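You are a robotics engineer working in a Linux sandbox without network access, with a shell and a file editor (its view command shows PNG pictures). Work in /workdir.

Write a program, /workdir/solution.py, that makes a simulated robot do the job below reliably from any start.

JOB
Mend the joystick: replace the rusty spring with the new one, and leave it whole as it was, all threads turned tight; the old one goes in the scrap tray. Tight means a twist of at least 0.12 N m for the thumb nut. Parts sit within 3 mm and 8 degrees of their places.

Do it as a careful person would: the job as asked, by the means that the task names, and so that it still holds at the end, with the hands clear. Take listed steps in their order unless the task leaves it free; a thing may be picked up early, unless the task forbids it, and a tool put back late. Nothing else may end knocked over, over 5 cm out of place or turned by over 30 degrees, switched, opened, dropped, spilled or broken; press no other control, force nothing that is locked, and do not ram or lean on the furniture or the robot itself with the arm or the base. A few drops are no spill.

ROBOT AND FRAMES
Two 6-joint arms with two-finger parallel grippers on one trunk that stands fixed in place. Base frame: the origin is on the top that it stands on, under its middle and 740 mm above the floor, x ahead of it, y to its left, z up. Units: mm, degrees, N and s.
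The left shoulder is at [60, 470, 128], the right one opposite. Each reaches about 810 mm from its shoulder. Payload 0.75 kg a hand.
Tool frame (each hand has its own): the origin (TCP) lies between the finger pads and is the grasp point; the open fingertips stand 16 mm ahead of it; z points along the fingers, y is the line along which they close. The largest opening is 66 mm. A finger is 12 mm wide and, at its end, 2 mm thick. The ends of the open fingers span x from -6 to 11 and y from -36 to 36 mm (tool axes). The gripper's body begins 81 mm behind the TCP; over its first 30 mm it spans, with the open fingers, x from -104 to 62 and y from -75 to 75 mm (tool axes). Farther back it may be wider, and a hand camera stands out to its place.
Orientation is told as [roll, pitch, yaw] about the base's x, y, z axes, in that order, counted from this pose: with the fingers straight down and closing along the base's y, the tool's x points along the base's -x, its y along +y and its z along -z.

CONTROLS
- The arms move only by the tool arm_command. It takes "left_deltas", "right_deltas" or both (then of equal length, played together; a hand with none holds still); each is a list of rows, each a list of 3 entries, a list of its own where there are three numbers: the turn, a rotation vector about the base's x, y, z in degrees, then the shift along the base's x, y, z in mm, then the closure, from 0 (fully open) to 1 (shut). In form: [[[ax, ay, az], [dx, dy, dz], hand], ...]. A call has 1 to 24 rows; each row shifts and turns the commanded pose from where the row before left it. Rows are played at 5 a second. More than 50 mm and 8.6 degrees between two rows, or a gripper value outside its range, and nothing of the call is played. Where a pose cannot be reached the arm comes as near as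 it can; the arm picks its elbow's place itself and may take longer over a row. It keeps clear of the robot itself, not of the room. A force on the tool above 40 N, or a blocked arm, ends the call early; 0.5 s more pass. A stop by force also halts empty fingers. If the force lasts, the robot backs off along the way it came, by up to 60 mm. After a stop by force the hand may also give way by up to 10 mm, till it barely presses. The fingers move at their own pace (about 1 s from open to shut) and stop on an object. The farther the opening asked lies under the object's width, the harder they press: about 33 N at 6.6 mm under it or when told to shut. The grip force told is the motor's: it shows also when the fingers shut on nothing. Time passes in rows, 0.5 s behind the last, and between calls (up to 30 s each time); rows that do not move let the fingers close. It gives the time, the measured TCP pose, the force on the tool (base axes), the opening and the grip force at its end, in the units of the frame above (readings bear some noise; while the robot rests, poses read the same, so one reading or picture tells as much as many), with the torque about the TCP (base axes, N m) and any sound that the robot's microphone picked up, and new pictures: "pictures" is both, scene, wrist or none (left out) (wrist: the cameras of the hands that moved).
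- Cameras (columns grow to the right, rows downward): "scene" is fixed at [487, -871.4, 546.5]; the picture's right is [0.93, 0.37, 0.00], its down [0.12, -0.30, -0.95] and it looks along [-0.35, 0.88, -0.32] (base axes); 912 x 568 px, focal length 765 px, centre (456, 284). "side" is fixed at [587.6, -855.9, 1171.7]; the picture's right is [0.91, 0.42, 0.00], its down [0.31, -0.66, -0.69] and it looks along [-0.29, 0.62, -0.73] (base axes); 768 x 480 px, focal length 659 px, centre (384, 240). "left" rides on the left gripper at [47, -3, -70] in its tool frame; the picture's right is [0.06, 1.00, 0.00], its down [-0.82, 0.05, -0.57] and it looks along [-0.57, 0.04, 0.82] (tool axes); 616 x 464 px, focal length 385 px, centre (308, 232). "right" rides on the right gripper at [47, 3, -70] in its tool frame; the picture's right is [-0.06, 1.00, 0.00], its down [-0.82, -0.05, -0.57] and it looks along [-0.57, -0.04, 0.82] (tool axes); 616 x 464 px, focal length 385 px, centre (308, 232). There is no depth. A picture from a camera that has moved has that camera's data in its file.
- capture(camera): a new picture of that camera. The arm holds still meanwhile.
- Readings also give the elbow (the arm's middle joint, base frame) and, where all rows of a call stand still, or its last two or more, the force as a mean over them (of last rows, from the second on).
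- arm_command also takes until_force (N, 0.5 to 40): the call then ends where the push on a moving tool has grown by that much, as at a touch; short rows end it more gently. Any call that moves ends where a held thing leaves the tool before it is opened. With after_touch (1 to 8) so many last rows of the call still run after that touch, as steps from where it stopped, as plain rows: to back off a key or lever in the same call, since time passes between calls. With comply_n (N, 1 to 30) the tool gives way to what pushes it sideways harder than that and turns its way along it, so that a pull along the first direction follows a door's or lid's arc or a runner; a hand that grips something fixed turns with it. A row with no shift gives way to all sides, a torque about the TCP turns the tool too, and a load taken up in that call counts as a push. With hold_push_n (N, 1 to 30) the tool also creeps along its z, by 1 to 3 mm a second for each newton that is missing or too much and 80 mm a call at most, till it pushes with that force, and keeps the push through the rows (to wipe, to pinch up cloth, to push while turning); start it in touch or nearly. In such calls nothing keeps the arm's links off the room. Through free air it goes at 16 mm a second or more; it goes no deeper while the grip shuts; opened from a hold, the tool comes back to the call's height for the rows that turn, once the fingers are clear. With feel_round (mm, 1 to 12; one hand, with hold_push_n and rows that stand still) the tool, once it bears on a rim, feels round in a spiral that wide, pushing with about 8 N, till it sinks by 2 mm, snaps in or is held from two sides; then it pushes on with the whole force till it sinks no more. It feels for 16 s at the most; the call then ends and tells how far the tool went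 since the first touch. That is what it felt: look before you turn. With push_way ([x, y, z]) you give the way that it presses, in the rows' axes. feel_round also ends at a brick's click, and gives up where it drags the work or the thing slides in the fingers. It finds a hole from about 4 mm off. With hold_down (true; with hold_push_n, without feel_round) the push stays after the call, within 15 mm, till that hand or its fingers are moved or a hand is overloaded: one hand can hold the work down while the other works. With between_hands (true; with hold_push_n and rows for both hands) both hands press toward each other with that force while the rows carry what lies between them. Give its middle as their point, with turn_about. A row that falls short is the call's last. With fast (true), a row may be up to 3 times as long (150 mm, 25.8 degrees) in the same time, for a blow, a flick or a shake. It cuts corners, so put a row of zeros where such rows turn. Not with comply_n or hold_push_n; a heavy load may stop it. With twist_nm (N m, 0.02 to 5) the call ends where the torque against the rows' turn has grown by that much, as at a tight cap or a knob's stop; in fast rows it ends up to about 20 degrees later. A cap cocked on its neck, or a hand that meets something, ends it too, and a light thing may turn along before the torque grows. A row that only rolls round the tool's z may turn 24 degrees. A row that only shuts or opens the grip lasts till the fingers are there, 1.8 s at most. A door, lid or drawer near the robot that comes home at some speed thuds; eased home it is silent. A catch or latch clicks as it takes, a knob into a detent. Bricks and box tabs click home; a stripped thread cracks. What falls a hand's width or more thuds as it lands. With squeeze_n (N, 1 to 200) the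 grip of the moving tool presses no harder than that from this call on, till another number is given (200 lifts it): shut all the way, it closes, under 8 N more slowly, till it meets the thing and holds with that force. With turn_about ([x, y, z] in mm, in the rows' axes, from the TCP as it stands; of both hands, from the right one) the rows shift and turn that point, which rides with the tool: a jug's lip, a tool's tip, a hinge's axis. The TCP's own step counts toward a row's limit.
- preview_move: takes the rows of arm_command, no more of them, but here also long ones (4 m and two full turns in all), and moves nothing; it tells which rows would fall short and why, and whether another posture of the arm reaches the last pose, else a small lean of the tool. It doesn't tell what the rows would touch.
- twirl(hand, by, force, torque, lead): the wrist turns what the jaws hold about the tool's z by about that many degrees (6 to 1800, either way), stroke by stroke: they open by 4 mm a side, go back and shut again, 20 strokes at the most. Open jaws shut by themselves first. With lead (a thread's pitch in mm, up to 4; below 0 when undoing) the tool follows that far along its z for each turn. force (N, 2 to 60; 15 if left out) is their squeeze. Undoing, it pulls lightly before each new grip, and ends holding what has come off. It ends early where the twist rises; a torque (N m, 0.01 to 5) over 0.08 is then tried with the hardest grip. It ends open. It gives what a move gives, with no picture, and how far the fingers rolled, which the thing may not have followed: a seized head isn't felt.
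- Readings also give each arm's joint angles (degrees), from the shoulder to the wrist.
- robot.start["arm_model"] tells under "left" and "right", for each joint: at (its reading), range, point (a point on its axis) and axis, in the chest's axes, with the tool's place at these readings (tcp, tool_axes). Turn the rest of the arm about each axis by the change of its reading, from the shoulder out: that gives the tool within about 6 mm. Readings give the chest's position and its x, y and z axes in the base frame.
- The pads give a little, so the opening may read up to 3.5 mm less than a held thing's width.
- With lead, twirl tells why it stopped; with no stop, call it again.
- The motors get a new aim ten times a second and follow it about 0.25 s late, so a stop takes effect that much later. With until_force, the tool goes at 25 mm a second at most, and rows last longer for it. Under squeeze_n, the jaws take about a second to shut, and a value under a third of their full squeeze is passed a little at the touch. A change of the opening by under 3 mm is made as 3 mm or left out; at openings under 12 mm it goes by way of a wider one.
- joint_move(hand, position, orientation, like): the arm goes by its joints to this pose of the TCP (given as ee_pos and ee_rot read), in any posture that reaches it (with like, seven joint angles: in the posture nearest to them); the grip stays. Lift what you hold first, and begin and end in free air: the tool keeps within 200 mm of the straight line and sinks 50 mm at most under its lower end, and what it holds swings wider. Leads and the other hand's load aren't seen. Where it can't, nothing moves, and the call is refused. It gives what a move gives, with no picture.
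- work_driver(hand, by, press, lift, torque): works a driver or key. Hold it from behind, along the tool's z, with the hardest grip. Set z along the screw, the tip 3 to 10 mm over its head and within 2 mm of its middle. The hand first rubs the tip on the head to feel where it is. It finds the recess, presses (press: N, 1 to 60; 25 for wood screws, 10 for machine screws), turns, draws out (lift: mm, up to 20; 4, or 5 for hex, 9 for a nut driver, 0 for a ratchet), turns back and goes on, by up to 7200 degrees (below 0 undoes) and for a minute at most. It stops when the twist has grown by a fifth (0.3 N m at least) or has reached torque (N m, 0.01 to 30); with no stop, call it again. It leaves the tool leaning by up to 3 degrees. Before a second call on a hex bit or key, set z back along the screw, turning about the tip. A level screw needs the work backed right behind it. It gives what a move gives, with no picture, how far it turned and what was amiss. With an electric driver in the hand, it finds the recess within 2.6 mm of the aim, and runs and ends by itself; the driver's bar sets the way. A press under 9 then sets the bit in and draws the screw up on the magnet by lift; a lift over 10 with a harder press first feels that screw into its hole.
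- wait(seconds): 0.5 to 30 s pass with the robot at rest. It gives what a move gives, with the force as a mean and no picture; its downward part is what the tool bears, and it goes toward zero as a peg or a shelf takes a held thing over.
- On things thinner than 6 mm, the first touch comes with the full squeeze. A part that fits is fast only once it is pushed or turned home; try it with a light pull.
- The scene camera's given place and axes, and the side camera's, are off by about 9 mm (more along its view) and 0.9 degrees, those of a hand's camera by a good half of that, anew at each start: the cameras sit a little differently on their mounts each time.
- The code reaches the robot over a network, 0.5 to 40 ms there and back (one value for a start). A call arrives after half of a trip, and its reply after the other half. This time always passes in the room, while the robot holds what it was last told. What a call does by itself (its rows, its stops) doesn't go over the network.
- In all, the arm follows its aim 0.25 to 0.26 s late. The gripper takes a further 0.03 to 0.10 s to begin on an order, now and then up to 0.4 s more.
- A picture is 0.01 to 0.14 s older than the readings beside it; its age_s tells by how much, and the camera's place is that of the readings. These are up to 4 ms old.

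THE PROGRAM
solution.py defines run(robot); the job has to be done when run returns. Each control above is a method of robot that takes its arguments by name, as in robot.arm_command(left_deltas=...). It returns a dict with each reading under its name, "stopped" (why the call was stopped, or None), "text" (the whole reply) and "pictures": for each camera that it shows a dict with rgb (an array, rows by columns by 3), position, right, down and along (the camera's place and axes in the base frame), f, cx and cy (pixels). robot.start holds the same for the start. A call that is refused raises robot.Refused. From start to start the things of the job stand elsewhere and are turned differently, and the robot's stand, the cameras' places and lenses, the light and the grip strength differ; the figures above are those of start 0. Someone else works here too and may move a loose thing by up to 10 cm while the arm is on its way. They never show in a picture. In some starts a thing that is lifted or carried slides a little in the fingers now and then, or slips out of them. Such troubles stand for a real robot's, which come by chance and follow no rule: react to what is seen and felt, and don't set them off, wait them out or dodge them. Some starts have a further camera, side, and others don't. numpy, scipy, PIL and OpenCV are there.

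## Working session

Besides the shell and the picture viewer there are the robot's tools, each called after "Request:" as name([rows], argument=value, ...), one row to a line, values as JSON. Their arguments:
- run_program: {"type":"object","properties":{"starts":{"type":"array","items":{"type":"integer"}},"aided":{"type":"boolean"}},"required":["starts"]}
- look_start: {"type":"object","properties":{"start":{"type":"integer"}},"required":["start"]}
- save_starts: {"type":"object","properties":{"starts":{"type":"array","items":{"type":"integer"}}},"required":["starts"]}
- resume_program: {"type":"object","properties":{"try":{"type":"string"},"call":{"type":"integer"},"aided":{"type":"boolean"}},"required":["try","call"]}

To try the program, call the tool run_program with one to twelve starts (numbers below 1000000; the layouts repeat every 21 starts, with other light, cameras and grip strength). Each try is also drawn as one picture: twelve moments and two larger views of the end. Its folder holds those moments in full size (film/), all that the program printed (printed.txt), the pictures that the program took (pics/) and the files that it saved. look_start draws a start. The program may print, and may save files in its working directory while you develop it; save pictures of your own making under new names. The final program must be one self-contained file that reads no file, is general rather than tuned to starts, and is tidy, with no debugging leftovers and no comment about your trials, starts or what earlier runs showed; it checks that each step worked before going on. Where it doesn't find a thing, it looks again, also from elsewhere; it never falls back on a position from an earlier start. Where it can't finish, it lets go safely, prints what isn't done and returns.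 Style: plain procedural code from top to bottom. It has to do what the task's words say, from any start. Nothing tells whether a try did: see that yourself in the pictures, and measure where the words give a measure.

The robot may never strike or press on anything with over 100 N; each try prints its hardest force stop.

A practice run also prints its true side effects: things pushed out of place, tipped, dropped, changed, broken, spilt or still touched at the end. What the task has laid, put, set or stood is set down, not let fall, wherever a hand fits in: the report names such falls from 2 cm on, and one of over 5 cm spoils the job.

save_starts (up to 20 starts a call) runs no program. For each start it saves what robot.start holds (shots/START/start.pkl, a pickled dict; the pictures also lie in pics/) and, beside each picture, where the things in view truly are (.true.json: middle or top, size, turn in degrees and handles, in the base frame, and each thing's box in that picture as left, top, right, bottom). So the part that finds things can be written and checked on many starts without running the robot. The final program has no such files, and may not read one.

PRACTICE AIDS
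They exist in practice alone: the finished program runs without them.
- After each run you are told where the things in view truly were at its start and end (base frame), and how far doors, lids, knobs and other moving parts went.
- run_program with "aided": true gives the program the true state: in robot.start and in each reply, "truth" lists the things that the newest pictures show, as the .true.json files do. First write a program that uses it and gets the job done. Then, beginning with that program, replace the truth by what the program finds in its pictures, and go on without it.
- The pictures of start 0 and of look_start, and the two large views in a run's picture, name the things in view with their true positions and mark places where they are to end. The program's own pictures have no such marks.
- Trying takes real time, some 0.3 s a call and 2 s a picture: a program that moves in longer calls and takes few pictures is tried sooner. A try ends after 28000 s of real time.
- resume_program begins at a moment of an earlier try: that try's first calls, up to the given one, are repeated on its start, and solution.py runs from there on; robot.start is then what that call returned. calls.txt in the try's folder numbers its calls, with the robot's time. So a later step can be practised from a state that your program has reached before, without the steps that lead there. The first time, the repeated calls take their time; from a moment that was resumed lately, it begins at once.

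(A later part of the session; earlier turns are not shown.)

```bash
cd /workdir && cat see.py dbg.py body.py off.py ed.py lg.sh ov.py
```

```text
# ---------------------------------------------------------------- finding things

GAZE = np.array([-0.57, 0.0, 0.82])


def match(view, shape, pose, hidden, spread, reach=0, yaws=(0,)):
    """The pose near the given one at which shape fits the picture best, and how well (0 to 1)."""
    camera = eye(view)
    maps = edge_maps(view, hidden) if reach else None
    fits = []
    for yaw in yaws:
        guess = prior = inv(camera) @ pose @ upright((0, 0, 0), yaw)
        for pixels in [reach] * (reach > 0) + [25] * (reach > 25):
            guess = slide_onto(view, maps, shape, guess, pixels)
        fits.append(track(view, shape, guess, hidden, spread, (14, 10, 7, 5, 3, 2, 2)[2 * (len(yaws) == 1):], prior))
    best, quality = max(fits, key=lambda fit: fit[1])
    DRAW(view, shape, best, hidden)
    return camera @ best, quality


def on_table(pose):
    return upright(pose[:3, 3] * [1, 1, 0], bearing_of(pose))


def colour_logs(view):
    """The picture's red, green and blue as logarithms, counted from the table's colour."""
    return np.moveaxis(np.log(cv2.GaussianBlur(view.rgb.astype(np.float32), (0, 0), 1.2) + 12) - view.arm.table_colour, 2, 0)


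def learn_table(arm, views):
    arm.table_colour = np.zeros(3)
    colours = np.concatenate([colour_logs(view)[:, finger_shade(view) == 0].T for view in views])
    green = colours @ [-0.5, 1, -0.5]
    arm.table_colour = np.median(colours[green > np.median(green)], 0)


def blue_mask(view):
    red, green, blue = colour_logs(view)
    return (blue - red > 0.22) & (blue - green > 0.24) & (blue > -0.7)


def red_mask(view):
    red, green, blue = colour_logs(view)
    return (red - green > 0.5) & (red - blue > 0.4)


def pixels_of(view, points):
    own = carry(inv(eye(view)), points)
    at = np.round(project(view.k, np.where(own[..., 2:] > 20, own, [1e4, 0, 1]))).astype(int)
    inside = (at >= 0).all(-1) & (at < view.image.shape[1::-1]).all(-1)
    return inside, at[inside][:, 1], at[inside][:, 0]


def table_mask(view):
    """Where the picture shows the bare table."""
    red, green, blue = colour_logs(view)
    bare = ((green - (red + blue) / 2 > -0.05) & (hand_shade(view) == 0)).astype(np.uint8)
    bare = cv2.erode(cv2.morphologyEx(bare, cv2.MORPH_CLOSE, np.ones((3, 3))), np.ones((5, 5)))
    _, labels, stats, _ = cv2.connectedComponentsWithStats(bare)
    return (labels > 0) & (stats[labels, cv2.CC_STAT_AREA] > 6000)


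def patches(view, mask, height):
    """The mask's patches as (area, place), were they lying at that height."""
    mask = cv2.morphologyEx(mask.astype(np.uint8), cv2.MORPH_OPEN, np.ones((3, 3)))
    _, _, stats, middles = cv2.connectedComponentsWithStats(mask)
    camera, found = eye(view), []
    for middle, area in zip(middles[1:], stats[1:, cv2.CC_STAT_AREA]):
        ray = camera[:3, :3] @ np.r_[(middle - view.k[1:]) / view.k[0], 1]
        depth = (height - camera[2, 3]) / min(ray[2], -0.01)
        if 0 < depth < 900:
            found.append((area * (depth / view.k[0]) ** 2 / -ray[2], (camera[:3, 3] + depth * ray) * [1, 1, 0]))
    return found


def best_fit(shape, hints, spread, yaws, enough):
    """Try shape at each hinted (view, place); of the fits that are good enough, near ones count for more."""
    off_centre = lambda hint: np.linalg.norm(project(hint[0].k, carry(inv(eye(hint[0])), hint[1])) - [308, 150])
    best, most = None, -np.inf
    for view, place in sorted(hints, key=off_centre)[:12]:
        pose, quality = match(view, shape, upright(place), hand_shade(view), spread, 30, yaws)
        merit = quality - (np.linalg.norm(eye(view)[:3, 3] - place) - 450) / 800
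        SAY(view.arm, 'hint v%d' % view.number, place, 'q %.2f merit %.2f' % (quality, merit), pose[:3, 3], round(bearing_of(pose)))
        if quality > enough and merit > most:
            best, most = pose, merit
        if most > 0.85:
            break
    return best


def footprints(job, skip=None):
    blocks = robot_blocks(job) + [block_around(pose, name) for name, pose in job.places.items() if name != skip]
    return [thing for thing in blocks if thing.bottom < 0]


def find_loose(job, views, name):
    """Look for a thing among the patches on the table that no other thing accounts for."""
    part = PARTS[name]
    others = footprints(job, name)
    hints = []
    for view in views:
        mask = red_mask(view) if name == 'tray' else ~table_mask(view)
        hints += [(view, place) for area, place in patches(view, mask, part.top / 2)
                  if 1.5 < area / part.radius ** 2 < 12 + 4 * part.top / part.radius
                  and min(beside(thing, place) for thing in others) > 0]
    yaws = range(0, 360 if name == 'head' else 180, 20) if part.keyed else (0,)
    pose = best_fit(part.shape, hints, [20, 20, 4, 1, 1, 10 if part.keyed else 0.01], yaws, 0.4)
    if pose is not None:
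        job.places[name] = on_table(pose)
    return pose is not None


def find_joystick(job, views):
    hints = [(view, place) for view in views for area, place in patches(view, blue_mask(view), 212) if area > 700]
    pose = best_fit(stick_shape(job.stacked), hints, [30, 30, 20, 4, 4, 10], range(0, 360, 15), 0.55)
    if pose is not None:
        job.places['joystick'] = on_table(pose @ frame(150 * UP))
    return pose is not None


def orange_key(sightings, yaw):
    """How orange the pictures are where the base's orange key lies if the joystick is turned by yaw."""
    total = 0.0
    for view, pose in sightings:
        red, _, blue = colour_logs(view)
        key = carry(pose @ upright((0, 0, 0), yaw), slab(9, 6, 1, 39.3, 39.3, at=(-16, -56.4)))
        total += np.median(sample(red - blue, project(view.k, key)[None]))
    return total


def calibrate(job):
    """Fit each arm's mounting, joint offsets and camera so that all sightings of the joystick agree."""
    lift, start, data = frame(200 * UP), job.places['joystick'], []
    shifted = lambda x: nudged(start, np.r_[x[:2], 0, 0, 0, x[2]])
    mount = lambda arm, own: frame(arm.shoulder + [*own[13:15], 0], rot([*own[15:], 0])) @ frame(-arm.shoulder)
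    doubt = np.r_[[2.5] * 6, 0.5, 0.5, 0.5, 0.4, 0.4, 0.6, 1.5, 3, 3, 0.5, 0.5]
    arms = [arm for arm in job.arms if arm.sightings]
    for arm in arms:
        angles, reads, seen = (np.array(x) for x in zip(*[(v.angles, v.read, pose @ lift) for v, pose in arm.sightings]))
        data.append((arm, angles, inv(chain(arm.model, angles)) @ reads, seen))

    def misses(x):
        out = []
        for (arm, angles, bias, seen), own in zip(data, x[3:].reshape(len(arms), -1)):
            camera = mount(arm, own) @ chain(arm.model, angles + own[:6]) @ bias @ nudged(arm.finger_camera, own[6:12])
            expected = inv(camera) @ shifted(x) @ lift
            expected[:, 2, 3] *= 1 + own[12] / 100
            out += [(gap(seen, expected) / [0.7, 0.7, 1.5, 0.2, 0.2, 0.25]).ravel(), own / doubt]
        return np.concatenate(out)

    fit = least_squares(misses, np.r_[0, 0, 0, np.ravel([np.r_[arm.offsets, np.zeros(11)] for arm in arms])],
                        loss='soft_l1', max_nfev=25)
    job.places['joystick'] = shifted(fit.x)
    for arm, own in zip(arms, fit.x[3:].reshape(len(arms), -1)):
        arm.offsets, arm.camera, arm.mount = own[:6], nudged(arm.finger_camera, own[6:12]), mount(arm, own)
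        arm.pose = true_pose(arm, arm.angles, arm.read)


def map_clutter(job):
    """Space is empty where a picture sees the bare table through it, and so is all above an empty place."""
    filled = np.ones(GRID.shape[:3], bool)
    for view in job.views:
        index = np.nonzero(filled)
        inside, rows, columns = pixels_of(view, GRID[index])
        inside[inside] = table_mask(view)[rows, columns]
        filled[tuple(i[inside] for i in index)] = False
    ground = filled[:, :, 0]
    for thing in footprints(job):
        ground = ground & (beside(thing, GRID[:, :, 0]) > 14)
    ground = cv2.morphologyEx(ground.astype(np.uint8), cv2.MORPH_OPEN, np.ones((2, 2))) > 0
    job.clutter = distance_transform_edt(~(filled & ground[:, :, None])) * CELL

import pickle
np.set_printoptions(linewidth=200, suppress=True, precision=1)
DBG = SimpleNamespace(calls=[], n=0, pics=0, draws=0, save=True)
import sys, os
OUT = sys.stdout if os.getcwd() == '/workdir' and 'robot_link' not in sys.argv[0] else open('log.txt', 'w')
def LOG(arm, reply):
    DBG.calls.append(dict(hand=arm.hand, pose=arm.pose, aim=getattr(arm, 'aim', None), **{k: v for k, v in reply.items() if k not in ('pictures', 'arm_model', 'truth')}))
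    if reply.get('stopped') or 'heard' in reply.get('text', ''):
        SAY(arm, '!!', (reply.get('stopped') or '')[:100], [l for l in reply['text'].split('\n') if l.startswith('heard')], arm.pose[:3, 3], arm.force)
def PIC(arm, view):
    view.number = DBG.pics; DBG.pics += 1
def DRAW(view, shape, pose, hidden):
    if not DBG.save: return
    im = view.rgb[:, :, ::-1].copy()
    for p in contours(view, [carry(pose, c) for c in shape], hidden)[1]: im[int(p[1] + .5), int(p[0] + .5)] = (0, 0, 255)
    cv2.imwrite('o%03d_%03d.png' % (view.number, DBG.draws), im); DBG.draws += 1
def SAY(arm, *a):
    print('[%s c%d v%d t%.0f]' % (arm.hand[0], getattr(arm.robot, 'n', 0), DBG.pics - 1, arm.reply['time_s']), *a, file=OUT, flush=True)
def DUMP():
    pickle.dump(DBG.calls, open('log.pkl', 'wb'))
class Counted:
    def __init__(s, robot): s.r = robot; s.n = 0; s.start = robot.start; s.Refused = robot.Refused
    def __getattr__(s, name):
        f = getattr(s.r, name)
        def g(*a, **k):
            r = f(*a, **k); s.n += 1
            return r
        return g
def SAVE(name, job):
    robot = job.arms[0].robot
    for a in job.arms: a.robot = None
    keep = [v.image for v in job.views]
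    for v in job.views: v.image = None
    pickle.dump((robot.n, DBG.pics, job), open('state_%s.pkl' % name, 'wb'))
    for v, i in zip(job.views, keep): v.image = i
    for a in job.arms: a.robot = robot
    print('CHECKPOINT', name, 'call', robot.n, file=OUT)
def LOAD(path, robot):
    robot.n, DBG.pics, job = pickle.load(open(path, 'rb'))
    for a in job.arms: a.robot = robot
    for v in job.views: v.image = contrast(v.rgb)
    return job
import traceback
def run(robot):
    robot = Counted(robot)
    steps = [(make_room, 'new spring')] + [(remove, name) for name in ORDER[::-1] + ['old spring']] + [(install, name) for name in ['new spring'] + ORDER]
    if RESUME:
        job = LOAD(RESUME[0], robot); steps = steps[RESUME[1]:]
    else:
        job = SimpleNamespace(arms=[make_arm(robot, hand) for hand in ('left', 'right')], places={}, views=[],
                              stacked={name: PARTS[name].seat for name in ['old spring'] + ORDER}, clutter=np.zeros(GRID.shape[:3]))
    try:
        if not RESUME:
            try: survey(job)
            finally: SAVE('survey', job)
            job.views = []
            for a in job.arms: a.sightings = []
        for step, name in steps:
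            SAY(job.arms[0], '=====', step.__name__, name)
            SAVE('%s_%s' % (step.__name__, name.replace(' ', '')), job)
            persist(job, step, name)
        for arm in job.arms: go_home(job, arm)
        print('done')
    except Exception as e:
        print('FAILED', repr(e), step.__name__ if 'step' in dir() else '', name if 'name' in dir() else '', robot.n); traceback.print_exc(file=OUT); OUT.flush()
        SAVE('failed', job)
        for c in ('scene', 'left', 'right'): robot.capture(camera=c)
    finally: DUMP()
RESUME = None
import json,glob,pickle,time
for f in ('core','plan','see','task','dbg'): exec(open(f'/workdir/{f}.py').read())
LOG=lambda *a:None
DBG.save=False
def arms_of(s):
    rb=SimpleNamespace(start=pickle.load(open(f'/workdir/shots/{s}/start.pkl','rb')))
    return [make_arm(rb,h) for h in('left','right')]
def load(run,name='survey'):
    return LOAD(f'/workdir/runs/{run}/state_{name}.pkl',SimpleNamespace())
import re
def sub(f, old, new, count=1):
    s=open('/workdir/'+f).read()
    assert s.count(old)>=1, ('missing', f, old[:80])
    assert count!=1 or s.count(old)==1, ('many', f, old[:80])
    open('/workdir/'+f,'w').write(s.replace(old,new))
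def func(f, name, new):
    s=open('/workdir/'+f).read()
    m=re.search(r'^def %s\(.*?(?=\n\n\n|\Z)'%name, s, re.S|re.M); assert m,(f,name)
    tail=s[m.end():] or '\n'
    if not new.strip(): tail=tail.lstrip('\n')
    open('/workdir/'+f,'w').write(s[:m.start()]+new.strip('\n')+tail)
#!/bin/sh
# lg.sh run from-pattern [n]
sed -n "/$2/,\$p" runs/$1/log.txt | grep -v "CHECKPOINT" | sed 's/ t[0-9]*\]/]/; s/  */ /g; s/\[ /[/g; s/ \]/]/g; s/-0\. /0 /g; s/\. / /g' | cut -c1-150 | head -${3:-60}
import sys,glob,cv2,numpy as np
# ov.py run out v1 v2 ... : merge all overlays of each view
run=sys.argv[1]; ims=[]
for v in sys.argv[2:]:
    fs=sorted(glob.glob(f'/workdir/runs/{run}/o{int(v):03d}_*.png')); im=None
    cols=[(0,0,255),(0,255,0),(0,255,255),(255,0,255),(255,255,0),(255,0,0)]
    for k,f in enumerate(fs):
        a=cv2.imread(f); m=(a==(0,0,255)).all(2)
        if im is None: im=a.copy()
        im[cv2.dilate(m.astype(np.uint8),np.ones((2,2)))>0]=cols[k%6]
    cv2.putText(im,v,(5,20),0,.6,(255,255,255),2); ims.append(im)
n=min(3,len(ims)); ims+=[ims[0]*0]*(-len(ims)%n)
cv2.imwrite('/workdir/tmp/m.png',np.vstack([np.hstack(ims[i:i+n]) for i in range(0,len(ims),n)]))
```

```bash
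cd /workdir && sed -n 1,300p task.py
```

```text
# ---------------------------------------------------------------- the survey

STATIONS = np.array([(300, 420, 80), (420, 220, 80), (200, 280, 50), (20, 260, 30), (130, 80, 60), (330, 10, 30)])
ROUNDS = [((0, 0, 0), 35), ((30, -40, -25), 25), ((-20, -10, 30), 15)]
SIDES = [(35, 52), (80, 35), (110, 0), (150, -15), (180, -5), (-150, -20), (-35, 52)]


def watching(arm, point, turn, lean, height):
    """The tool's pose at that height from which the camera looks at point."""
    axes = attitude(off_shoulder(arm, point, turn), lean)
    gaze = axes @ GAZE
    return frame(point + gaze * (height - point[2]) / gaze[2], axes)


def look_around(job, shift, lean):
    views = [look(arm) for arm in job.arms for station in STATIONS + shift if travel(job, arm, overlook(arm, *station, lean))]
    job.views += views
    return views


def measure_arms(job):
    """Look at the joystick from all sides and calibrate the arms by what is seen; tell whether that went well."""
    job.arms = nearest_first(job, 'joystick')
    for arm in job.arms:
        arm.sightings = []
    for arm in job.arms:
        for turn, lean in SIDES:
            if not travel(job, arm, watching(arm, job.places['joystick'][:3, 3] + 140 * UP, turn, lean, 345)):
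                continue
            job.views.append(view := look(arm))
            count = len(arm.sightings)
            pose, quality = match(view, stick_shape(job.stacked), job.places['joystick'], finger_shade(view),
                                  [30, 30, 30, 4, 4, 4], 70 if count < 3 else 25, (-6, 0, 6) if count < 2 else (0,))
            SAY(arm, 'sight q %.2f' % quality, gap(pose @ frame(200 * UP), raised(job.places['joystick'], 200)))
            if quality > 0.55:
                arm.sightings.append((view, inv(eye(view)) @ pose))
                if orange_key(job.arms[0].sightings, 180) > orange_key(job.arms[0].sightings, 0) + 0.6:
                    job.places['joystick'] = job.places['joystick'] @ upright((0, 0, 0), 180)
                    for each in job.arms:
                        each.sightings = [(v, seen @ upright((0, 0, 0), 180)) for v, seen in each.sightings]
                calibrate(job)
    return len(job.arms[0].sightings) >= 5 and len(job.arms[1].sightings) >= 2


def learn_cameras(job):
    """Find each hand camera's place and the table's colour in it; tell whether the fingers were made out."""
    qualities = []
    for arm in job.arms:
        views = [view for view in job.views if view.arm is arm]
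        quality, arm.finger_camera = max(map(find_camera, views), key=lambda fit: fit[0])
        arm.camera = arm.finger_camera
        learn_table(arm, views)
        qualities.append(quality)
        SAY(arm, 'camera q %.2f' % quality, gap(arm.camera, arm.told_camera))
    return min(qualities) > 0.6


def survey(job):
    for shift, lean in ROUNDS:
        views = look_around(job, shift, lean)
        if learn_cameras(job) and find_joystick(job, views) and measure_arms(job):
            break
    else:
        raise Trouble('the joystick was not found')
    for arm in job.arms: SAY(arm, 'offsets', arm.offsets, 'cam', gap(arm.camera, arm.finger_camera), 'mount', gap(arm.mount @ frame(arm.shoulder), frame(arm.shoulder)), 'J', job.places['joystick'][:3, 3], round(bearing_of(job.places['joystick']), 1))
    for name in ('tray', 'new spring'):
        if not (find_loose(job, job.views, name) or any(find_loose(job, look_around(job, *r), name) for r in ROUNDS[1:])):
            raise Trouble('the %s was not found' % name)
    map_clutter(job)


# ---------------------------------------------------------------- looking closely

ENOUGH_POINTS = 120


def likelier(view, shape, pose, hidden, spread, reach):
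    """Fit shape where it should be and in a wider search; the first fit counts unless the second is clearly better."""
    near, far = match(view, shape, pose, hidden, np.minimum(spread, [2, 2, 2, 0.5, 0.5, 2])), match(view, shape, pose, hidden, spread, reach)
    DBG.q = [round(float(f[1]), 2) for f in (near, far)]
    return far if far[1] > near[1] + 0.07 else near


def fit_part(job, view, name, pose, spread):
    """Fit a part that is in the hand or on the shaft, which hides some of it."""
    stick, top = job.places['joystick'], pose[2, 3] + PARTS[name].top - 4
    shaft = [slab(9, 9, 0, top, SHOULDER)] * bool(top < SHOULDER) + [lathe([(3, top), (3, STUD)])] * bool(top < STUD)
    threaded = np.linalg.norm((pose - stick)[:2, 3]) < 12
    hidden = shade(view, [carry(inv(eye(view)) @ stick, cloud) for cloud in shaft if threaded], 5, finger_shade(view))
    return likelier(view, PARTS[name].shape, pose, hidden, spread, 24)


def check_hold(job, view):
    """Measure how the held part lies in the fingers, which close along its own x."""
    arm = view.arm
    pose, quality = fit_part(job, view, arm.load, arm.pose @ arm.held, [0.5, 3, 3, 3, 0.3, 0.3])
    SAY(arm, 'hold', arm.load, DBG.q, gap(inv(arm.pose @ arm.held) @ pose, np.eye(4)))
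    if quality > 0.35:
        arm.held = view.held = inv(arm.pose) @ pose


def stick_in_sight(job, view, camera, hidden):
    """How many points of the joystick's outline a camera there would see."""
    return len(contours(view, [carry(inv(camera) @ job.places['joystick'], c) for c in stick_shape(job.stacked)], hidden)[0])


def sight_stick(job, view, level, hidden, rise_spread=1.0):
    """The pose of the stick's point at that level as the picture shows it; None if it is not there."""
    shape = [cloud - level * UP for cloud in stick_shape(job.stacked)]
    guess = raised(job.places['joystick'], level)
    seen = stick_in_sight(job, view, eye(view), hidden)
    if seen < ENOUGH_POINTS:
        SAY(view.arm, 'stick hidden', seen)
        return guess
    pose, quality = likelier(view, shape, guess, hidden, [5, 5, rise_spread, 0.15, 0.15, 3], 24)
    SAY(view.arm, 'stick', seen, DBG.q, gap(pose, guess))
    return pose if quality > 0.5 else None


def resight(job, view, level):
    """Correct the held part's and the joystick's places; tell whether the joystick is about where it was."""
    if view.load:
        check_hold(job, view)
    pose = sight_stick(job, view, level, hand_shade(view))
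    if pose is not None:
        job.places['joystick'] = on_table(pose)
    return pose is not None


def inspect(job, arm, name, height):
    """Measure a part that is on the stick but not counted in its stack yet; its pose in the joystick's frame."""
    view, part = look(arm), PARTS[name]
    pose, quality = fit_part(job, view, name, raised(job.places['joystick'], height), [3, 3, 5, 0.5, 0.5, 3 if part.keyed else 0.01])
    stick = sight_stick(job, view, height, shade(view, [carry(inv(eye(view)) @ pose, part.hull)], 5, finger_shade(view)))
    if stick is None or quality < 0.35:
        SAY(arm, 'inspect', name, 'FAILED q %.2f' % quality)
        return None
    job.places['joystick'] = on_table(stick)
    SAY(arm, 'inspect', name, 'q %.2f' % quality, gap(frame(height * UP) @ inv(stick) @ pose, frame(part.seat * UP)))
    return frame(height * UP) @ inv(stick) @ pose


def spot(job, arm, name):
    """Correct the place of a thing on the table; tell whether it is about where it was."""
    view, part = look(arm), PARTS[name]
    if arm.load:
        check_hold(job, view)
    pose, quality = likelier(view, part.shape, job.places[name], hand_shade(view), [15, 15, 2, 0.5, 0.5, 5 if part.keyed else 0.01], 40)
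    SAY(arm, 'spot', name, DBG.q, gap(pose, job.places[name]))
    if quality > 0.4:
        job.places[name] = on_table(pose)
    return quality > 0.4


def hunt(job, arm, name):
    """Look from several sides for a thing that is not where it was."""
    last = job.places[name]
    for turn, lean in SIDES:
        if not travel(job, arm, watching(arm, last[:3, 3] + PARTS[name].top * UP, turn, lean, 345)):
            continue
        view = look(arm)
        if name == 'joystick':
            pose, quality = match(view, stick_shape(job.stacked), last, hand_shade(view), [30, 30, 3, 1, 1, 10], 130,
                                  range(-45, 46, 15))
            if quality > 0.55:
                job.places[name] = on_table(pose)
                return
        elif find_loose(job, [view], name):
            SAY(arm, 'hunted', name, gap(job.places[name], last))
            return
    raise Trouble('the %s is not to be found' % name)


# ---------------------------------------------------------------- taking and leaving

def close_on(job, arm, name, place, hold):
    """Come down round a part at place and close on it; tell whether it is between the fingers."""
    settle(arm, raised(place @ hold, 8), pace=8)
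    miss = settle(arm, place @ hold, 1.0, 5, pace=4)
    if np.linalg.norm(miss[:3]) > 4 or not -5 < jaws(arm, 0) - PARTS[name].width < 3:
        SAY(arm, 'FAILED closing on', name, 'width', arm.width, 'miss', miss, 'F', arm.force)
        release(arm, name)
        return False
    SAY(arm, 'closed on', name, 'width', arm.width, 'miss', miss, 'F', arm.force)
    if not PARTS[name].keyed:
        place = upright(place[:3, 3], bearing_of(arm.pose) - 90)
    arm.load, arm.held = name, inv(arm.pose) @ place
    arm.held[1, 3] = 0
    job.places.pop(name, None)
    job.stacked.pop(name, None)
    return True


def release(arm, name, rise=26):
    arm.load = None
    jaws(arm, opening(name))
    settle(arm, raised(arm.pose, rise), 2.5, 3, pace=7)
    command(arm, [np.zeros(6)])


def pick(job, arm, name, holds=None):
    """Take a part from the table; tell whether one of the holds served."""
    holds = grasps(name) if holds is None else holds
    for _ in range(6):
        place = job.places[name]
        jaws(arm, opening(name))
        hold = come_over(job, arm, place, holds and table_grasps(job, arm, name, holds), 50)
        if hold is None:
            break
        if not spot(job, arm, name):
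            hunt(job, arm, name)
        elif np.linalg.norm(gap(job.places[name], place)) < 12:
            if close_on(job, arm, name, job.places[name], hold):
                move(arm, raised(arm.pose, 25), pace=6, rest=2)
                check_hold(job, look(arm))
                return True
            holds = [other for other in holds if other is not hold]
    return False


def set_down(job, arm, place):
    name, tool = arm.load, place @ inv(arm.held)
    settle(arm, raised(tool, 4), 1.5, 3, pace=9)
    move(arm, raised(tool, -1.5), pace=2.5)
    SAY(arm, 'set down', name, gap(arm.pose @ arm.held, place), 'F', arm.force)
    job.places[name] = upright(np.r_[(arm.pose @ arm.held)[:2, 3], place[2, 3]], bearing_of(place))
    release(arm, name, 50)


def park(job, arm, hold=None):
    """Stand the held part on the table where the hand has room to take it again by hold."""
    name = arm.load
    spots = plan_parking(job, arm, name, inv(arm.held) if hold is None else hold)
    tool = come_over(job, arm, np.eye(4), [place @ inv(arm.held) for place in spots], 40)
    if tool is None:
        raise Trouble('there is no room on the table for the %s' % name)
    place = tool @ arm.held
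    check_hold(job, look(arm))
    set_down(job, arm, place)
    if not spot(job, arm, name):
        hunt(job, arm, name)


def scrap(job, arm):
    """Stand the held part in the tray."""
    name = arm.load
    places = [upright((x, y, 4), yaw) for x in (0, -18, 18) for y in (0, -12, 12) for yaw in range(0, 360, 15)]
    for _ in range(4):
        tray, holds = job.places['tray'], [place @ inv(arm.held) for place in places]
        holds = ranked(job, arm, name, tray, holds, 70, [], [0.1 * np.linalg.norm(place[:2, 3]) for place in places])
        hold = come_over(job, arm, tray, holds, 70)
        if hold is None:
            break
        if not spot(job, arm, 'tray'):
            hunt(job, arm, 'tray')
        elif np.linalg.norm(gap(job.places['tray'], tray)) < 12:
            set_down(job, arm, job.places['tray'] @ hold @ arm.held)
            return
    raise Trouble('the tray could not be reached')


# ---------------------------------------------------------------- work on the stick

def clear_view(job, arm):
    """A picture of the joystick from here, or from a little aside if the held part hides it."""
    view = look(arm)
    in_sight = lambda tool: stick_in_sight(job, view, tool @ arm.camera, hand_shade(view))
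    if in_sight(arm.pose) < 1.3 * ENOUGH_POINTS:
        asides = [frame(rot((bearing_of(arm.pose) + turn) * UP) @ [far, 0, 0]) @ arm.pose for turn in range(0, 360, 45) for far in (35, 60)]
        asides = [tool for tool in asides if room(job, arm, line(arm.pose, tool, 12), loaded_balls(arm)).min() > 10]
        if asides:
            move(arm, max(asides, key=in_sight), pace=15, rest=2)
            view = look(arm)
    return view


def come_over_stick(job, arm, name, holds=None):
    """Bring the hand over the stud as if it held the part there, and return the hold it has there."""
    for _ in range(4):
        before = job.places['joystick']
        seat = seat_of(job, name)
        hold = come_over(job, arm, seat, stick_grasps(job, arm, name, holds), ABOVE_STUD - seat[2, 3])
        if hold is None:
            break
        if not resight(job, clear_view(job, arm), STUD):
            hunt(job, arm, 'joystick')
        elif np.linalg.norm(gap(job.places['joystick'], before)) < 12:
            move(arm, raised(job.places['joystick'], ABOVE_STUD - 5) @ hold, pace=15)
            return hold
    raise Trouble('the joystick could not be reached')


def grip_on_stick(job, arm, name):
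    for _ in range(3):
        jaws(arm, opening(name))
        hold = come_over_stick(job, arm, name)
        settle(arm, raised(seat_of(job, name) @ hold, 24), 2.0, 2, pace=15)
        if resight(job, look(arm), job.stacked[name]) and close_on(job, arm, name, seat_of(job, name), hold):
```

```bash
cd /workdir && sed -n 300,600p task.py
```

```text
        if resight(job, look(arm), job.stacked[name]) and close_on(job, arm, name, seat_of(job, name), hold):
            return
        move(arm, raised(job.places['joystick'], ABOVE_STUD) @ hold, pace=12)
    raise Trouble('the %s could not be gripped' % name)


def held_height(arm):
    return (arm.pose @ arm.held)[2, 3]


def draw_up(arm, height):
    """Draw the held part straight up the shaft till its underside is at that height."""
    start, low = arm.pose, held_height(arm)
    for _ in range(25):
        if held_height(arm) > height - 1.5:
            return
        miss = move(arm, raised(start, min(held_height(arm) + 25, height) - low), pace=4)
        SAY(arm, '  up', round(held_height(arm), 1), miss, 'F', arm.force)
    raise Trouble('the %s does not come off' % arm.load)


def comes_free(job, arm):
    """Lift the held part a little; tell whether the joystick stayed on the table, else set it back."""
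    aim, low = arm.aim, held_height(arm)
    for _ in range(20):
        if held_height(arm) < low + 7 and not arm.reply['stopped']:
            move(arm, raised(arm.pose, 3), pace=1.5)
            SAY(arm, '  pull', round(held_height(arm) - low, 1), 'lead', gap(arm.aim, arm.read)[:3], 'F', arm.force)
    command(arm, [np.zeros(6)])
    view = look(arm)
    check_hold(job, view)
    stick = sight_stick(job, view, low, hand_shade(view), 6)
    if held_height(arm) > low + 4 and (stick is None or stick[2, 3] - low < (held_height(arm) - low) / 2):
        return True
    retreat(arm, aim)
    return False


def wrist_left(arm, way):
    """How far the wrist can still roll, anticlockwise (way 1) or clockwise (-1)."""
    return 160 + way * np.sign(arm.model['axis'][0][2]) * arm.angles[5]


def grip_nut(job, arm, way, height):
    """Wind the open hand back and close it on the nut; the nut's height as seen."""
    roll(arm, -way * wrist_left(arm, -way), fast=True)
    command(arm, [np.zeros(6)])
    for _ in range(3):
        seen = inspect(job, arm, 'nut', height)
        if seen is not None:
            height = float(np.clip(seen[2, 3], PARTS['nut'].seat, THREAD_START))
            tool = frame(job.places['joystick'][:3, 3] + (244.5 - 0.6 * (THREAD_START - height)) * UP, attitude(bearing_of(arm.pose)))
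            miss = settle(arm, tool, 0.9, 6, pace=4)
            width = jaws(arm, 0)
            SAY(arm, 'nut grip', 'miss', miss, 'width', width, 'z', round(arm.pose[2, 3], 1))
            if abs(width - PARTS['nut'].width) < 3.5:
                return height
            jaws(arm, opening('nut'))
        move(arm, raised(arm.pose, 10), rest=2)
    raise Trouble('the nut could not be gripped')


def unscrew(job, arm):
    jaws(arm, opening('nut'))
    hold = come_over_stick(job, arm, 'nut')
    settle(arm, raised(seat_of(job, 'nut') @ hold, 5), pace=8)
    height = job.stacked.pop('nut')
    for stroke in range(16):
        height = grip_nut(job, arm, 1, height)
        roll(arm, wrist_left(arm, 1), 0.9 * (height < THREAD_START), fast=True)
        SAY(arm, 'stroke', stroke, 'width', arm.width, 'T', arm.reply[arm.hand + '_ft_torque'], 'F', arm.force)
        if stroke >= 7 and stroke % 2:
            arm.load = 'nut'
            arm.held = inv(arm.pose) @ upright(np.r_[arm.pose[:2, 3], height], bearing_of(arm.pose) - 90)
            if comes_free(job, arm):
                return
            arm.load = None
        jaws(arm, opening('nut'))
    raise Trouble('the nut does not come off')


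def take_off(job, arm, name):
    if name == 'nut':
        unscrew(job, arm)
    else:
        grip_on_stick(job, arm, name)
        if not comes_free(job, arm):
            release(arm, name)
            job.stacked[name] = PARTS[name].seat
            raise Trouble('the %s is stuck' % name)
    draw_up(arm, STUD + 12)
    move(arm, raised(arm.pose, ABOVE_STUD - held_height(arm)), pace=8)


def lower(job, arm, goal, end):
    """Slide the held part down the shaft till its underside is at end, trying round about where it catches."""
    catches = [] if PARTS[arm.load] is SPRING else [STUD, SHOULDER]
    probes = [(rot(turn * UP) @ [far, 0, 0], twist) for far, step in ((0, 180), (0.9, 60), (1.8, 45), (2.8, 40))
              for turn, twist in zip(range(0, 360, step), [0, 2.5, -2.5] * 3)]
    failures = 0
    while held_height(arm) > end + 0.5:
        now, aim = held_height(arm), arm.aim
        shift, twist = probes[failures]
        target = max([end - 1, now - 14] + [catch + 3 if now > catch + 5 else catch - 4.5 for catch in catches if now > catch - 3])
        if target - 3 in catches:
            settle(arm, goal(target, shift, twist), 0.9, 3, pace=5)
        elif move(arm, goal(target, shift, twist), pace=3)[2] < -1.5 and target > end:
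            move(arm, goal(target, shift, twist), pace=3)
        astray = gap(arm.pose, goal(target))
        SAY(arm, '  down', round(target, 1), astray, 'F', arm.force)
        if astray[2] > (2.0 if target > end else 3.8):
            caught, failures = held_height(arm), failures + 1
            retreat(arm, aim)
            if failures == len(probes):
                raise Trouble('the %s does not go down the shaft' % arm.load)
            command(arm, [np.zeros(6)])
            (resight(job, look(arm), caught) if failures == 1 else check_hold(job, look(arm)))
            settle(arm, goal(max(held_height(arm), caught + 1.5), *probes[failures]), 0.7, 3, pace=3)
        elif target < end:
            break
        elif catches and target < STUD and target - 3 not in catches:
            off = astray[:3] * [1, 1, 0] - shift
            give = shift + off * max(1 - 1.2 / np.linalg.norm(off), 0)
            job.places['joystick'], failures = frame(give) @ job.places['joystick'], 0


def press_cap(arm, goal):
    """Push ever harder till the cap snaps home."""
    aim, force = arm.aim, arm.force[2]
    for _ in range(16):
        move(arm, goal(held_height(arm) - 2), pace=1)
        SAY(arm, '  press', gap(arm.pose @ arm.held, goal(238) @ arm.held), 'F', arm.force)
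        if 'snap' in arm.reply['text'] or arm.reply['stopped'] or arm.force[2] - force > 32:
            break
    retreat(arm, frame(aim[:3, 3] - [0, 0, 3], aim[:3, :3]))


def put_on(job, arm):
    """Thread the held part onto the stick and leave it at its seat."""
    name = arm.load
    part = PARTS[name]
    end = {'nut': THREAD_START, 'cap': part.seat + 4}.get(name, part.seat)
    yaws = (0,) if part.keyed else range(0, 360, 10)
    before = inv(arm.held)
    turn = come_over_stick(job, arm, name, [upright((0, 0, 0), yaw) @ before for yaw in yaws]) @ inv(before)

    def goal(height, shift=np.zeros(3), twist=0.0):
        return frame(shift) @ job.places['joystick'] @ upright(height * UP, twist) @ turn @ inv(arm.held)

    move(arm, goal(STUD + 7), pace=8, rest=2)
    resight(job, look(arm), STUD)
    for attempt in range(5):
        if part is SPRING:
            lower(job, arm, goal, end + 7)
            move(arm, goal(end + 5), pace=3, rest=2)
            resight(job, look(arm), end)
            settle(arm, goal(end + 2), 0.6, 6, pace=3)
        lower(job, arm, goal, end)
        if name == 'cap':
            press_cap(arm, goal)
        hold = turn @ inv(arm.held)
        release(arm, name)
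        seen = inspect(job, arm, name, end)
        tolerance = 1.2 + 0.3 * attempt if part is SPRING else 2.5
        if seen is None or name == 'nut' or (np.hypot(*seen[:2, 3]) < tolerance and seen[2, 3] < part.seat + 2.5):
            job.stacked[name] = THREAD_START if name == 'nut' else part.seat
            return
        place = job.places['joystick'] @ upright([*seen[:2, 3], part.seat if part is SPRING else seen[2, 3]])
        if not close_on(job, arm, name, place, hold):
            break
    raise Trouble('the %s does not go onto its seat' % name)


def tighten(job, arm):
    settle(arm, raised(arm.pose, -24), pace=8)
    height, stops = job.stacked.pop('nut'), 0
    for stroke in range(16):
        height = grip_nut(job, arm, -1, height)
        before = arm.angles[5]
        reply = roll(arm, -(40 if stops else wrist_left(arm, -1)), -0.9 * (not stops), 4 if stops else 14, twist_nm=0.16)
        SAY(arm, 'stroke', stroke, 'turned', round(arm.angles[5] - before), 'width', arm.width, 'T', arm.reply[arm.hand + '_ft_torque'], 'F', arm.force)
        stops = stops + 1 if 'torque' in (reply['stopped'] or '') else 0
        jaws(arm, opening('nut'))
        if stops >= 2 and height < PARTS['nut'].seat + 3:
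            job.stacked['nut'] = PARTS['nut'].seat
            release(arm, 'nut')
            return
    raise Trouble('the nut does not tighten')


# ---------------------------------------------------------------- the job

def stick_holds(job, arm, name):
    """The holds on a part with which the arm could thread it onto the stick."""
    holds = stick_grasps(job, arm, name)
    return holds if PARTS[name].keyed or not holds else grasps(name)


def clear_out(job, name):
    """Move a part that stands too cramped for its proper hold to an open place; tell whether that could be done."""
    holds = [hold for lean in (0, 20, 32, None) for hold in grasps(name, lean)]
    for arm in job.arms:
        if pick(job, arm, name, holds):
            park(job, arm, grasp(name, 90))
            return True
    return False


def make_room(job, name):
    """While the table is still empty, see to it that a part can be taken with ease later on."""
    if not any(table_grasps(job, arm, name, least=12) for arm in job.arms if stick_grasps(job, arm, name)):
        clear_out(job, name)


def fetch(job, name):
    """Pick a part up with a hold that suits the stick too, and return the arm that has it."""
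    for _ in range(3):
        for arm in nearest_first(job, name) if name == 'new spring' else job.arms:
            if pick(job, arm, name, stick_holds(job, arm, name)):
                return arm
        if not clear_out(job, name):
            break
    raise Trouble('the %s could not be picked up' % name)


def remove(job, name):
    arm = nearest_first(job, 'tray')[0] if name == 'old spring' else job.arms[0]
    if name in job.stacked:
        take_off(job, arm, name)
        (scrap if name == 'old spring' else park)(job, arm)
    elif name == 'old spring':
        scrap(job, fetch(job, name))


def install(job, name):
    if name in job.stacked:
        take_off(job, arm := job.arms[0], name)
    else:
        arm = fetch(job, name)
    put_on(job, arm)
    if name == 'nut':
        tighten(job, arm)
    move(arm, raised(arm.pose, ABOVE_STUD - PARTS[name].seat - 26), pace=12)


def find_on_stick(job, arm, name):
    """Look whether a lost part has dropped down the shaft, and how far."""
    heights = [THREAD_START] if name == 'nut' else [PARTS[name].seat] + [SHOULDER] * (name != 'cap')
    for turn, lean in SIDES[:1] + SIDES[-1:]:
        if travel(job, arm, watching(arm, job.places['joystick'][:3, 3] + heights[0] * UP, turn, lean, 345)):
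            view = look(arm)
            resight(job, view, heights[0])
            for height in heights:
                pose, quality = fit_part(job, view, name, raised(job.places['joystick'], height), [3, 3, 3, 2, 2, 3])
                SAY(arm, 'on stick?', name, height, DBG.q, gap(pose, raised(job.places['joystick'], height)))
                if quality > 0.5 and np.linalg.norm(gap(pose, raised(job.places['joystick'], height))[:3]) < 9:
                    job.stacked[name] = height
                    return True
    return False


def recover(job, arm):
    """Find the part that has slipped out of the fingers."""
    name, last = arm.load, arm.pose @ arm.held
    SAY(arm, 'SLIPPED', name, last[:3, 3], 'width', arm.width)
    release(arm, name)
    if not (np.linalg.norm((last - job.places['joystick'])[:2, 3]) < 20 and find_on_stick(job, arm, name)):
        job.places[name] = on_table(last)
        hunt(job, arm, name)


def persist(job, step, name):
    for _ in range(5):
        try:
            return step(job, name)
        except Slipped:
            recover(job, next(arm for arm in job.arms if arm.load))
    raise Trouble('the %s keeps slipping' % name)
```

```bash
cd /workdir && ls runs | tail -15; ./lg.sh 034_start16 "===== install nut" 70; cat tmp/drift.py; ls runs/034_start16 | grep -v "^o[0-9]" | head -40
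```

```text
032_start9
033_start6
034_start11
034_start12
034_start13
034_start14
034_start15
034_start16
034_start17
034_start18
034_start2
034_start6
034_start8
034_start9
zz
[l c843 v112] ===== install nut
[l c849 v113] spot nut [0.97, 0.97] [0.2 0.8 0.5 0 0 0.]
[l c856 v113] closed on nut width 19.4 miss [0.7 -0.2 0.9 0.1 0.2 0.2] F [4.2 -5.3 -0.2]
[l c858 v114] hold nut [0.94, 0.95] [-0.3 -0.2 -0.7 0 0 -0.]
[l c863 v115] hold nut [0.96, 0.94] [0 -0.1 0.3 0 0 0.]
[l c863 v115] stick 248 [0.89, 0.89] [0.2 -0.6 -0.6 -0.1 0.1 0.3]
[l c866 v116] hold nut [0.92, 0.94] [0 -0.2 0.3 0 0 0.]
[l c866 v116] stick 234 [0.89, 0.89] [-0.1 0.1 -0.9 -0.1 0.1 0.1]
[l c869 v116] down 250.0 [0.5 1 -0.5 0 0.1 -0.2] F [-2.3 6 -3.5]
[l c870 v116] down 242.5 [0.2 -0.2 -1.6 0 0.3 -0.] F [1.6 -5.8 3.5]
[l c871 v116] down 226.9 [-0.6 -0.1 0 0.1 -0.1 0.4] F [2.3 -8.9 5.7]
[l c875 v117] stick 251 [0.92, 0.92] [0 0.1 -1.1 -0.1 0.1 -0.1]
[l c875 v117] inspect nut q 0.91 [-0.2 -0.5 8 0 0.1 0.1]
[l c880 v118] stick 296 [0.87, 0.87] [-0.8 1.1 -1.2 0 0.1 -0.1]
[l c880 v118] inspect nut q 0.96 [1.1 -0.5 7.4 0.1 0 0.1]
[l c883 v118] nut grip miss [-0.2 0.1 -0.4 0.3 0.1 0.] width 19.6 z 244.5
[l c884 v118] stroke 0 turned -319 width 19.6 T [-0.21, 0.16, 0.11] F [-1.5 2.3 0.3]
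[l c888 v119] stick 297 [0.89, 0.89] [-0.2 0 -1.1 -0.1 0.2 -0.]
[l c888 v119] inspect nut q 0.77 [1.6 -0.4 7.2 0.1 0.1 0.]
[l c895 v119] nut grip miss [0.2 -0.1 -0.7 0 0 0.2] width 19.7 z 245.1
[l c896 v119] stroke 1 turned -318 width 19.6 T [-0.06, 0.19, 0.1] F [-1 -2.1 0.2]
[l c900 v120] stick 298 [0.85, 0.85] [0.1 -0.2 -1.2 -0.1 0.2 0.1]
[l c900 v120] inspect nut q 0.84 [1.5 -0.5 6.4 0.1 0.1 -0.1]
[l c903 v120] nut grip miss [-0.2 0.3 -0.3 0.1 0 -0.] width 19.7 z 244.8
[l c904 v120] stroke 2 turned -320 width 19.7 T [-0.02, 0.14, 0.09] F [0 -0.2 2.7]
[l c908 v121] stick 302 [0.87, 0.87] [-0.1 0.1 -1.2 -0.1 0.1 -0.]
[l c908 v121] inspect nut q 0.90 [1.5 -0.4 5.3 0.1 0.1 0.]
[l c914 v121] nut grip miss [0 0.3 -0.4 0.2 0.1 0.3] width 19.4 z 244.5
[l c915 v121] stroke 3 turned -319 width 19.4 T [-0.26, 0.08, 0.11] F [-1.9 4.8 -6.1]
[l c919 v122] stick 299 [0.86, 0.86] [0 1 -1.1 0 0.2 0.1]
[l c919 v122] inspect nut q 0.87 [1.5 -0.4 4.7 0.1 0 -0.1]
[l c921 v122] nut grip miss [0.7 0.1 0 0.2 -0.1 -0.2] width 19.7 z 243.5
[l c922 v122] stroke 4 turned -319 width 19.7 T [-0.11, 0.12, 0.12] F [-0.4 1.5 0.3]
[l c926 v123] stick 303 [0.89, 0.89] [0.1 0 -1.2 -0.1 0.1 0.1]
[l c926 v123] inspect nut q 0.90 [1.8 -0.5 3.9 0.1 0.1 -0.1]
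[l c931 v123] nut grip miss [0.4 -0.2 0.1 0.1 -0.2 0.3] width 19.7 z 243.9
[l c932 v123] stroke 5 turned -319 width 19.7 T [0.01, 0.16, 0.15] F [0.2 -1.9 -1.6]
[l c936 v124] stick 306 [0.87, 0.87] [-1.1 1.3 -1.3 0 0.1 -1.]
[l c936 v124] inspect nut q 0.90 [1.5 -0.4 2.9 0.1 0 1.]
[l c940 v124] nut grip miss [-0.3 0.1 0.2 0.1 0 0.1] width 19.4 z 242.7
[l c941 v124] !! stopped in row 21 (left hand): the torque grew by the amount asked; the commanded pose is now the me [] [149 105 242.3] [1.4 -2.5 1.1
[l c941 v124] stroke 6 turned -282 width 19.6 T [0.1, -0.03, -0.21] F [1.4 -2.5 1.1]
[l c945 v125] stick 310 [0.87, 0.87] [0 -0.1 -1.2 0 0.1 0.]
[l c945 v125] inspect nut q 0.90 [1.8 -0.5 2.3 0.2 0 -0.]
[l c949 v125] nut grip miss [0.4 -0.5 -0.5 0.1 0.1 -0.1] width 19.7 z 242.9
[l c950 v125] !! stopped in row 5 (left hand): the torque grew by the amount asked; the commanded pose is now the mea [] [150.4 105.9 243.1] [0.5 -0.2
[l c950 v125] stroke 7 turned -13 width 19.6 T [-0.04, -0.07, -0.17] F [0.5 -0.2 -0.1]
[l c955 v125] ===== install cap
[l c965 v126] spot cap [0.98, 0.98] [-1.4 2.1 -2.1 0 0 0.]
[l c971 v126] closed on cap width 17.0 miss [-0.2 -0.4 -0.1 -0.2 0 -0.1] F [-0.7 0.1 -0.8]
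[l c973 v127] hold cap [1.0, 1.0] [-0.3 0.1 -2.1 0 0 -0.]
[l c980 v128] hold cap [0.97, 1.0] [-0.1 -0.2 0.1 0 0 0.]
[l c980 v128] stick 259 [0.84, 0.84] [0.7 -1.2 -0.6 0 0.1 0.2]
[l c983 v129] hold cap [0.87, 0.63] [0 -0.4 0.5 0 0 0.]
[l c983 v129] stick 252 [0.87, 0.87] [0.2 0.1 -0.6 -0.1 0.1 -0.]
[l c984 v129] down 250.0 [-0.4 0.1 0.1 -0.1 -0.1 -0.2] F [2.2 -10.2 4.7]
[l c985 v129] down 242.5 [0.1 0.1 1.3 -0.3 0.2 0.1] F [1.4 -8.5 4.7]
[l c986 v129] down 241 [0.2 0.1 -1 -0.2 0.1 0.] F [2.6 -5.2 5.6]
[l c987 v129] press [-0.2 -0.3 -0.6 -0.1 -0.1 -0.1] F [2.7 -9.1 7.2]
[l c988 v129] press [-0.1 -0.3 -0.7 -0.2 -0.1 0.] F [0.7 -7.8 7.3]
[l c989 v129] press [-0.2 -0.3 -0.8 -0.5 -0.2 -0.] F [1.6 -7.8 9.3]
[l c990 v129] press [-0.3 -0.2 -0.8 -0.5 -0.1 -0.1] F [-0.4 -4.5 7.6]
[l c991 v129] press [-0.5 -0.2 -0.8 -0.6 0.1 -0.1] F [0.7 -3.1 8.6]
[l c992 v129] press [-0.4 0 -0.8 -0.2 0.1 0.] F [-0.8 2.1 4.4]
[l c993 v129] press [-0.4 -0.2 -0.9 -0.3 0.1 0.1] F [1.3 -7.1 16.]
[l c994 v129] press [-0.4 -0.2 -0.9 -0.4 -0.2 -0.2] F [-0.4 -1.6 14.1]
[l c995 v129] press [-0.4 -0.2 -1 -0.4 -0.1 -0.2] F [0.6 -4.5 18.4]
[l c996 v129] press [-0.3 -0.1 -0.9 -0.3 -0.1 0.2] F [-1.6 -0.8 16.8]
[l c997 v129] press [-0.3 -0.1 -1 -0.4 -0.1 -0.] F [0.6 -5.3 21.3]
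[l c998 v129] !! ['heard: snap'] [150.9 101.3 256.6] [-0.7 -5.5 22.4]
exec(open('/workdir/off.py').read())
for run in sys.argv[1:]:
    cps=[l.split() for l in open(f'/workdir/runs/{run}/log.txt') if l.startswith('CHECKPOINT')]
    out=[]; last=None
    for _,n,_,c in cps[1:]:
        J=pickle.load(open(f'/workdir/runs/{run}/state_{n}.pkl','rb'))[2].places['joystick']
        if last is not None:
            g=gap(J,last[0]); d=np.hypot(*g[:2])
            if d>3 or abs(g[5])>2 or int(c)-last[2]>(135 if 'nut' in last[1] else 75): out.append('%s(%d) %.0f,%.0f,%.0fd'%(last[1].replace('remove','r').replace('install','i'),int(c)-last[2],g[0],g[1],g[5]))
        last=(J,n,int(c))
    print(run,'; '.join(out))
calls.txt
film
film.png
log.pkl
log.txt
pics
printed.txt
solution.py
state_install_cap.pkl
state_install_collar.pkl
state_install_cup.pkl
state_install_grip.pkl
state_install_head.pkl
state_install_newspring.pkl
state_install_nut.pkl
state_install_rest.pkl
state_make_room_newspring.pkl
state_remove_cap.pkl
state_remove_collar.pkl
state_remove_cup.pkl
state_remove_grip.pkl
state_remove_head.pkl
state_remove_nut.pkl
state_remove_oldspring.pkl
state_remove_rest.pkl
state_survey.pkl
```

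```bash
cd /workdir && ./lg.sh 034_start15 "===== remove nut" 60; cat runs/034_start15/printed.txt | tail -5
```

```text
[l c178 v28] ===== remove nut
[l c184 v29] stick 316 [0.94, 0.94] [-0.2 -0.1 -1.5 0 0 -0.]
[l c189 v30] stick 253 [0.89, 0.89] [-0.6 1.4 -1.5 0.1 0.1 0.1]
[l c189 v30] inspect nut q 0.89 [0.8 0.5 1.9 0 -0.1 -0.1]
[l c196 v30] nut grip miss [0.2 -2.2 -1.1 0 0 -0.2] width 19.8 z 243.1
[l c197 v30] stroke 0 width 19.5 T [-0.05, -0.13, -0.16] F [1.5 -2.2 3.8]
[l c201 v31] stick 262 [0.92, 0.93] [0.2 1 -1.3 0 0 0.5]
[l c201 v31] inspect nut q 0.90 [0.6 0.5 2.5 0 0 -0.5]
[l c206 v31] nut grip miss [0.5 -0.6 0.4 -0.2 -0.1 -0.] width 19.8 z 242.1
[l c207 v31] stroke 1 width 19.8 T [-0.16, -0.03, -0.09] F [-2.4 11.1 -9.3]
[l c211 v32] stick 257 [0.15, 0.95] [3.7 4.5 -1.1 0 0 3.4]
[l c211 v32] inspect nut q 0.87 [0.7 0.5 3.4 0 0 -3.4]
[l c218 v32] nut grip miss [0.8 -1 1.6 -0.5 -0.1 0.1] width 19.8 z 241.4
[l c219 v32] stroke 2 width 19.8 T [-0.06, 0.03, -0.08] F [1.4 -2.1 1.3]
[l c223 v33] stick 268 [0.58, 0.94] [1.2 2.7 -1.2 0 0.1 1.5]
[l c223 v33] inspect nut q 0.93 [1.1 0.5 4.5 0 0 -1.5]
[l c227 v33] nut grip miss [0.4 -0.3 -0.3 0.1 -0.1 -0.] width 19.5 z 243.9
[l c228 v33] stroke 3 width 19.5 T [-0.19, -0.1, -0.09] F [-1.2 3.7 0.8]
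[l c232 v34] stick 258 [0.65, 0.9] [0.6 2.6 -1.5 0 0 1.3]
[l c232 v34] inspect nut q 0.92 [0.8 0.6 5.2 -0.1 0 -1.3]
[l c238 v34] nut grip miss [-0.6 0.3 -0.1 0.1 -0.1 -0.] width 19.8 z 244.2
[l c239 v34] stroke 4 width 19.8 T [0.07, -0.03, -0.15] F [-1.8 8.4 -0.2]
[l c243 v35] stick 271 [0.92, 0.92] [0 0 -1.4 0 0.1 -0.1]
[l c243 v35] inspect nut q 0.93 [0.9 0.5 6.2 0 0 0.1]
[l c250 v35] nut grip miss [1.1 0.2 -2.6 0.2 0.1 0.] width 19.5 z 247.1
[l c251 v35] stroke 5 width 19.2 T [0.18, 0.03, -0.13] F [0 4.5 0.7]
[l c255 v36] stick 264 [0.94, 0.94] [-0.2 0 -1.3 0 0.1 -0.]
[l c255 v36] inspect nut q 0.89 [0.7 0.5 7 0 0 0.]
[l c260 v36] nut grip miss [0.5 -0.7 0.5 0 0 0.1] width 19.8 z 244.0
[l c261 v36] stroke 6 width 19.8 T [-0.09, 0.06, -0.09] F [0.2 -1.3 3.5]
[l c265 v37] stick 237 [0.6, 0.92] [-0.2 4.2 -1.4 0 0 1.1]
[l c265 v37] inspect nut q 0.88 [0.9 0.7 7.8 0 0 -1.1]
[l c270 v37] nut grip miss [0.2 0.5 0.1 0.2 0 0.1] width 19.8 z 246.3
[l c271 v37] stroke 7 width 19.8 T [0.18, 0.1, -0.07] F [-0.1 -6.5 4.5]
[l c272 v37] pull -0.0 lead [2 -0.5 7.7] F [-0.4 1.1 -0.6]
[l c273 v37] pull 2.2 lead [2.2 -1 8.5] F [-2.1 5.8 -4.9]
[l c274 v37] pull 6.1 lead [1.9 -1 7.6] F [-2.1 6.8 -6.]
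[l c275 v37] pull 9.8 lead [2 -1.1 7.1] F [-1.3 7.4 -7.3]
[l c277 v38] hold nut [0.88, 0.92] [-0.1 0 -0.5 0 0 -0.]
[l c277 v38] stick 284 [0.92, 0.92] [0.6 0 -1.4 0 0 -0.3]
[l c278 v38] up 261.5 [-0.3 0.2 -2.5 -0.1 0.2 -0.1] F [-2.5 9 -6.3]
[l c286 v39] hold nut [0.85, 0.85] [0 0.2 -0.3 0.1 0 0.]
[l c290 v39] set down nut [-0.6 -0.5 -0.5 -0.1 -0.1 0.1] F [1.5 -1.9 5.4]
[l c295 v40] spot nut [0.94, 0.94] [-0.2 0.4 0.6 0 0 0.]
[l c295 v40] ===== remove head
[l c301 v41] stick 259 [0.94, 0.94] [1.3 -0.3 -1.4 0.1 0 -0.1]
[l c305 v42] stick 352 [0.93, 0.93] [-0.1 -0.4 -1.3 0.1 0 -0.]
[l c315 v42] closed on head width 42.9 miss [-0.1 -1.1 0.1 -0.3 -0.2 -0.] F [0.2 -2.8 2.5]
[l c316 v42] pull 3.2 lead [3.7 -0.7 4.9] F [-1 7 -6.1]
[l c317 v42] pull 5.5 lead [3.5 -1 5.8] F [-1 4.7 -4.9]
[l c318 v42] pull 9.0 lead [3.7 -0.7 5.2] F [-3.3 7 -6.5]
[l c320 v43] hold head [0.78, 0.77] [0 0 -1.1 0.1 0 0.]
[l c320 v43] stick hidden 109
[l c321 v43] up 222.2 [0.5 -1.4 -1.1 0 -0.1 -0.3] F [-3.3 10.2 -6.3]
[l c322 v43] up 247.0 [-1 -0.2 0.2 -0.3 0 -0.1] F [-3 9.8 -7.2]
[l c323 v43] up 258.7 [-1.1 0.6 0.3 -0.2 0.1 -0.1] F [-2.6 10.8 -8.5]
[l c329 v44] hold head [0.84, 0.86] [0 0.1 -0.1 0.4 0 0.]
[l c331 v44] set down head [0.2 -0.7 -0.6 -0.2 -0.1 -0.1] F [0.9 6.7 4.2]
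[l c336 v45] spot head [0.89, 0.89] [0 -0.6 -1.1 -0.1 0 -0.]
[l c336 v45] ===== remove grip
done
```

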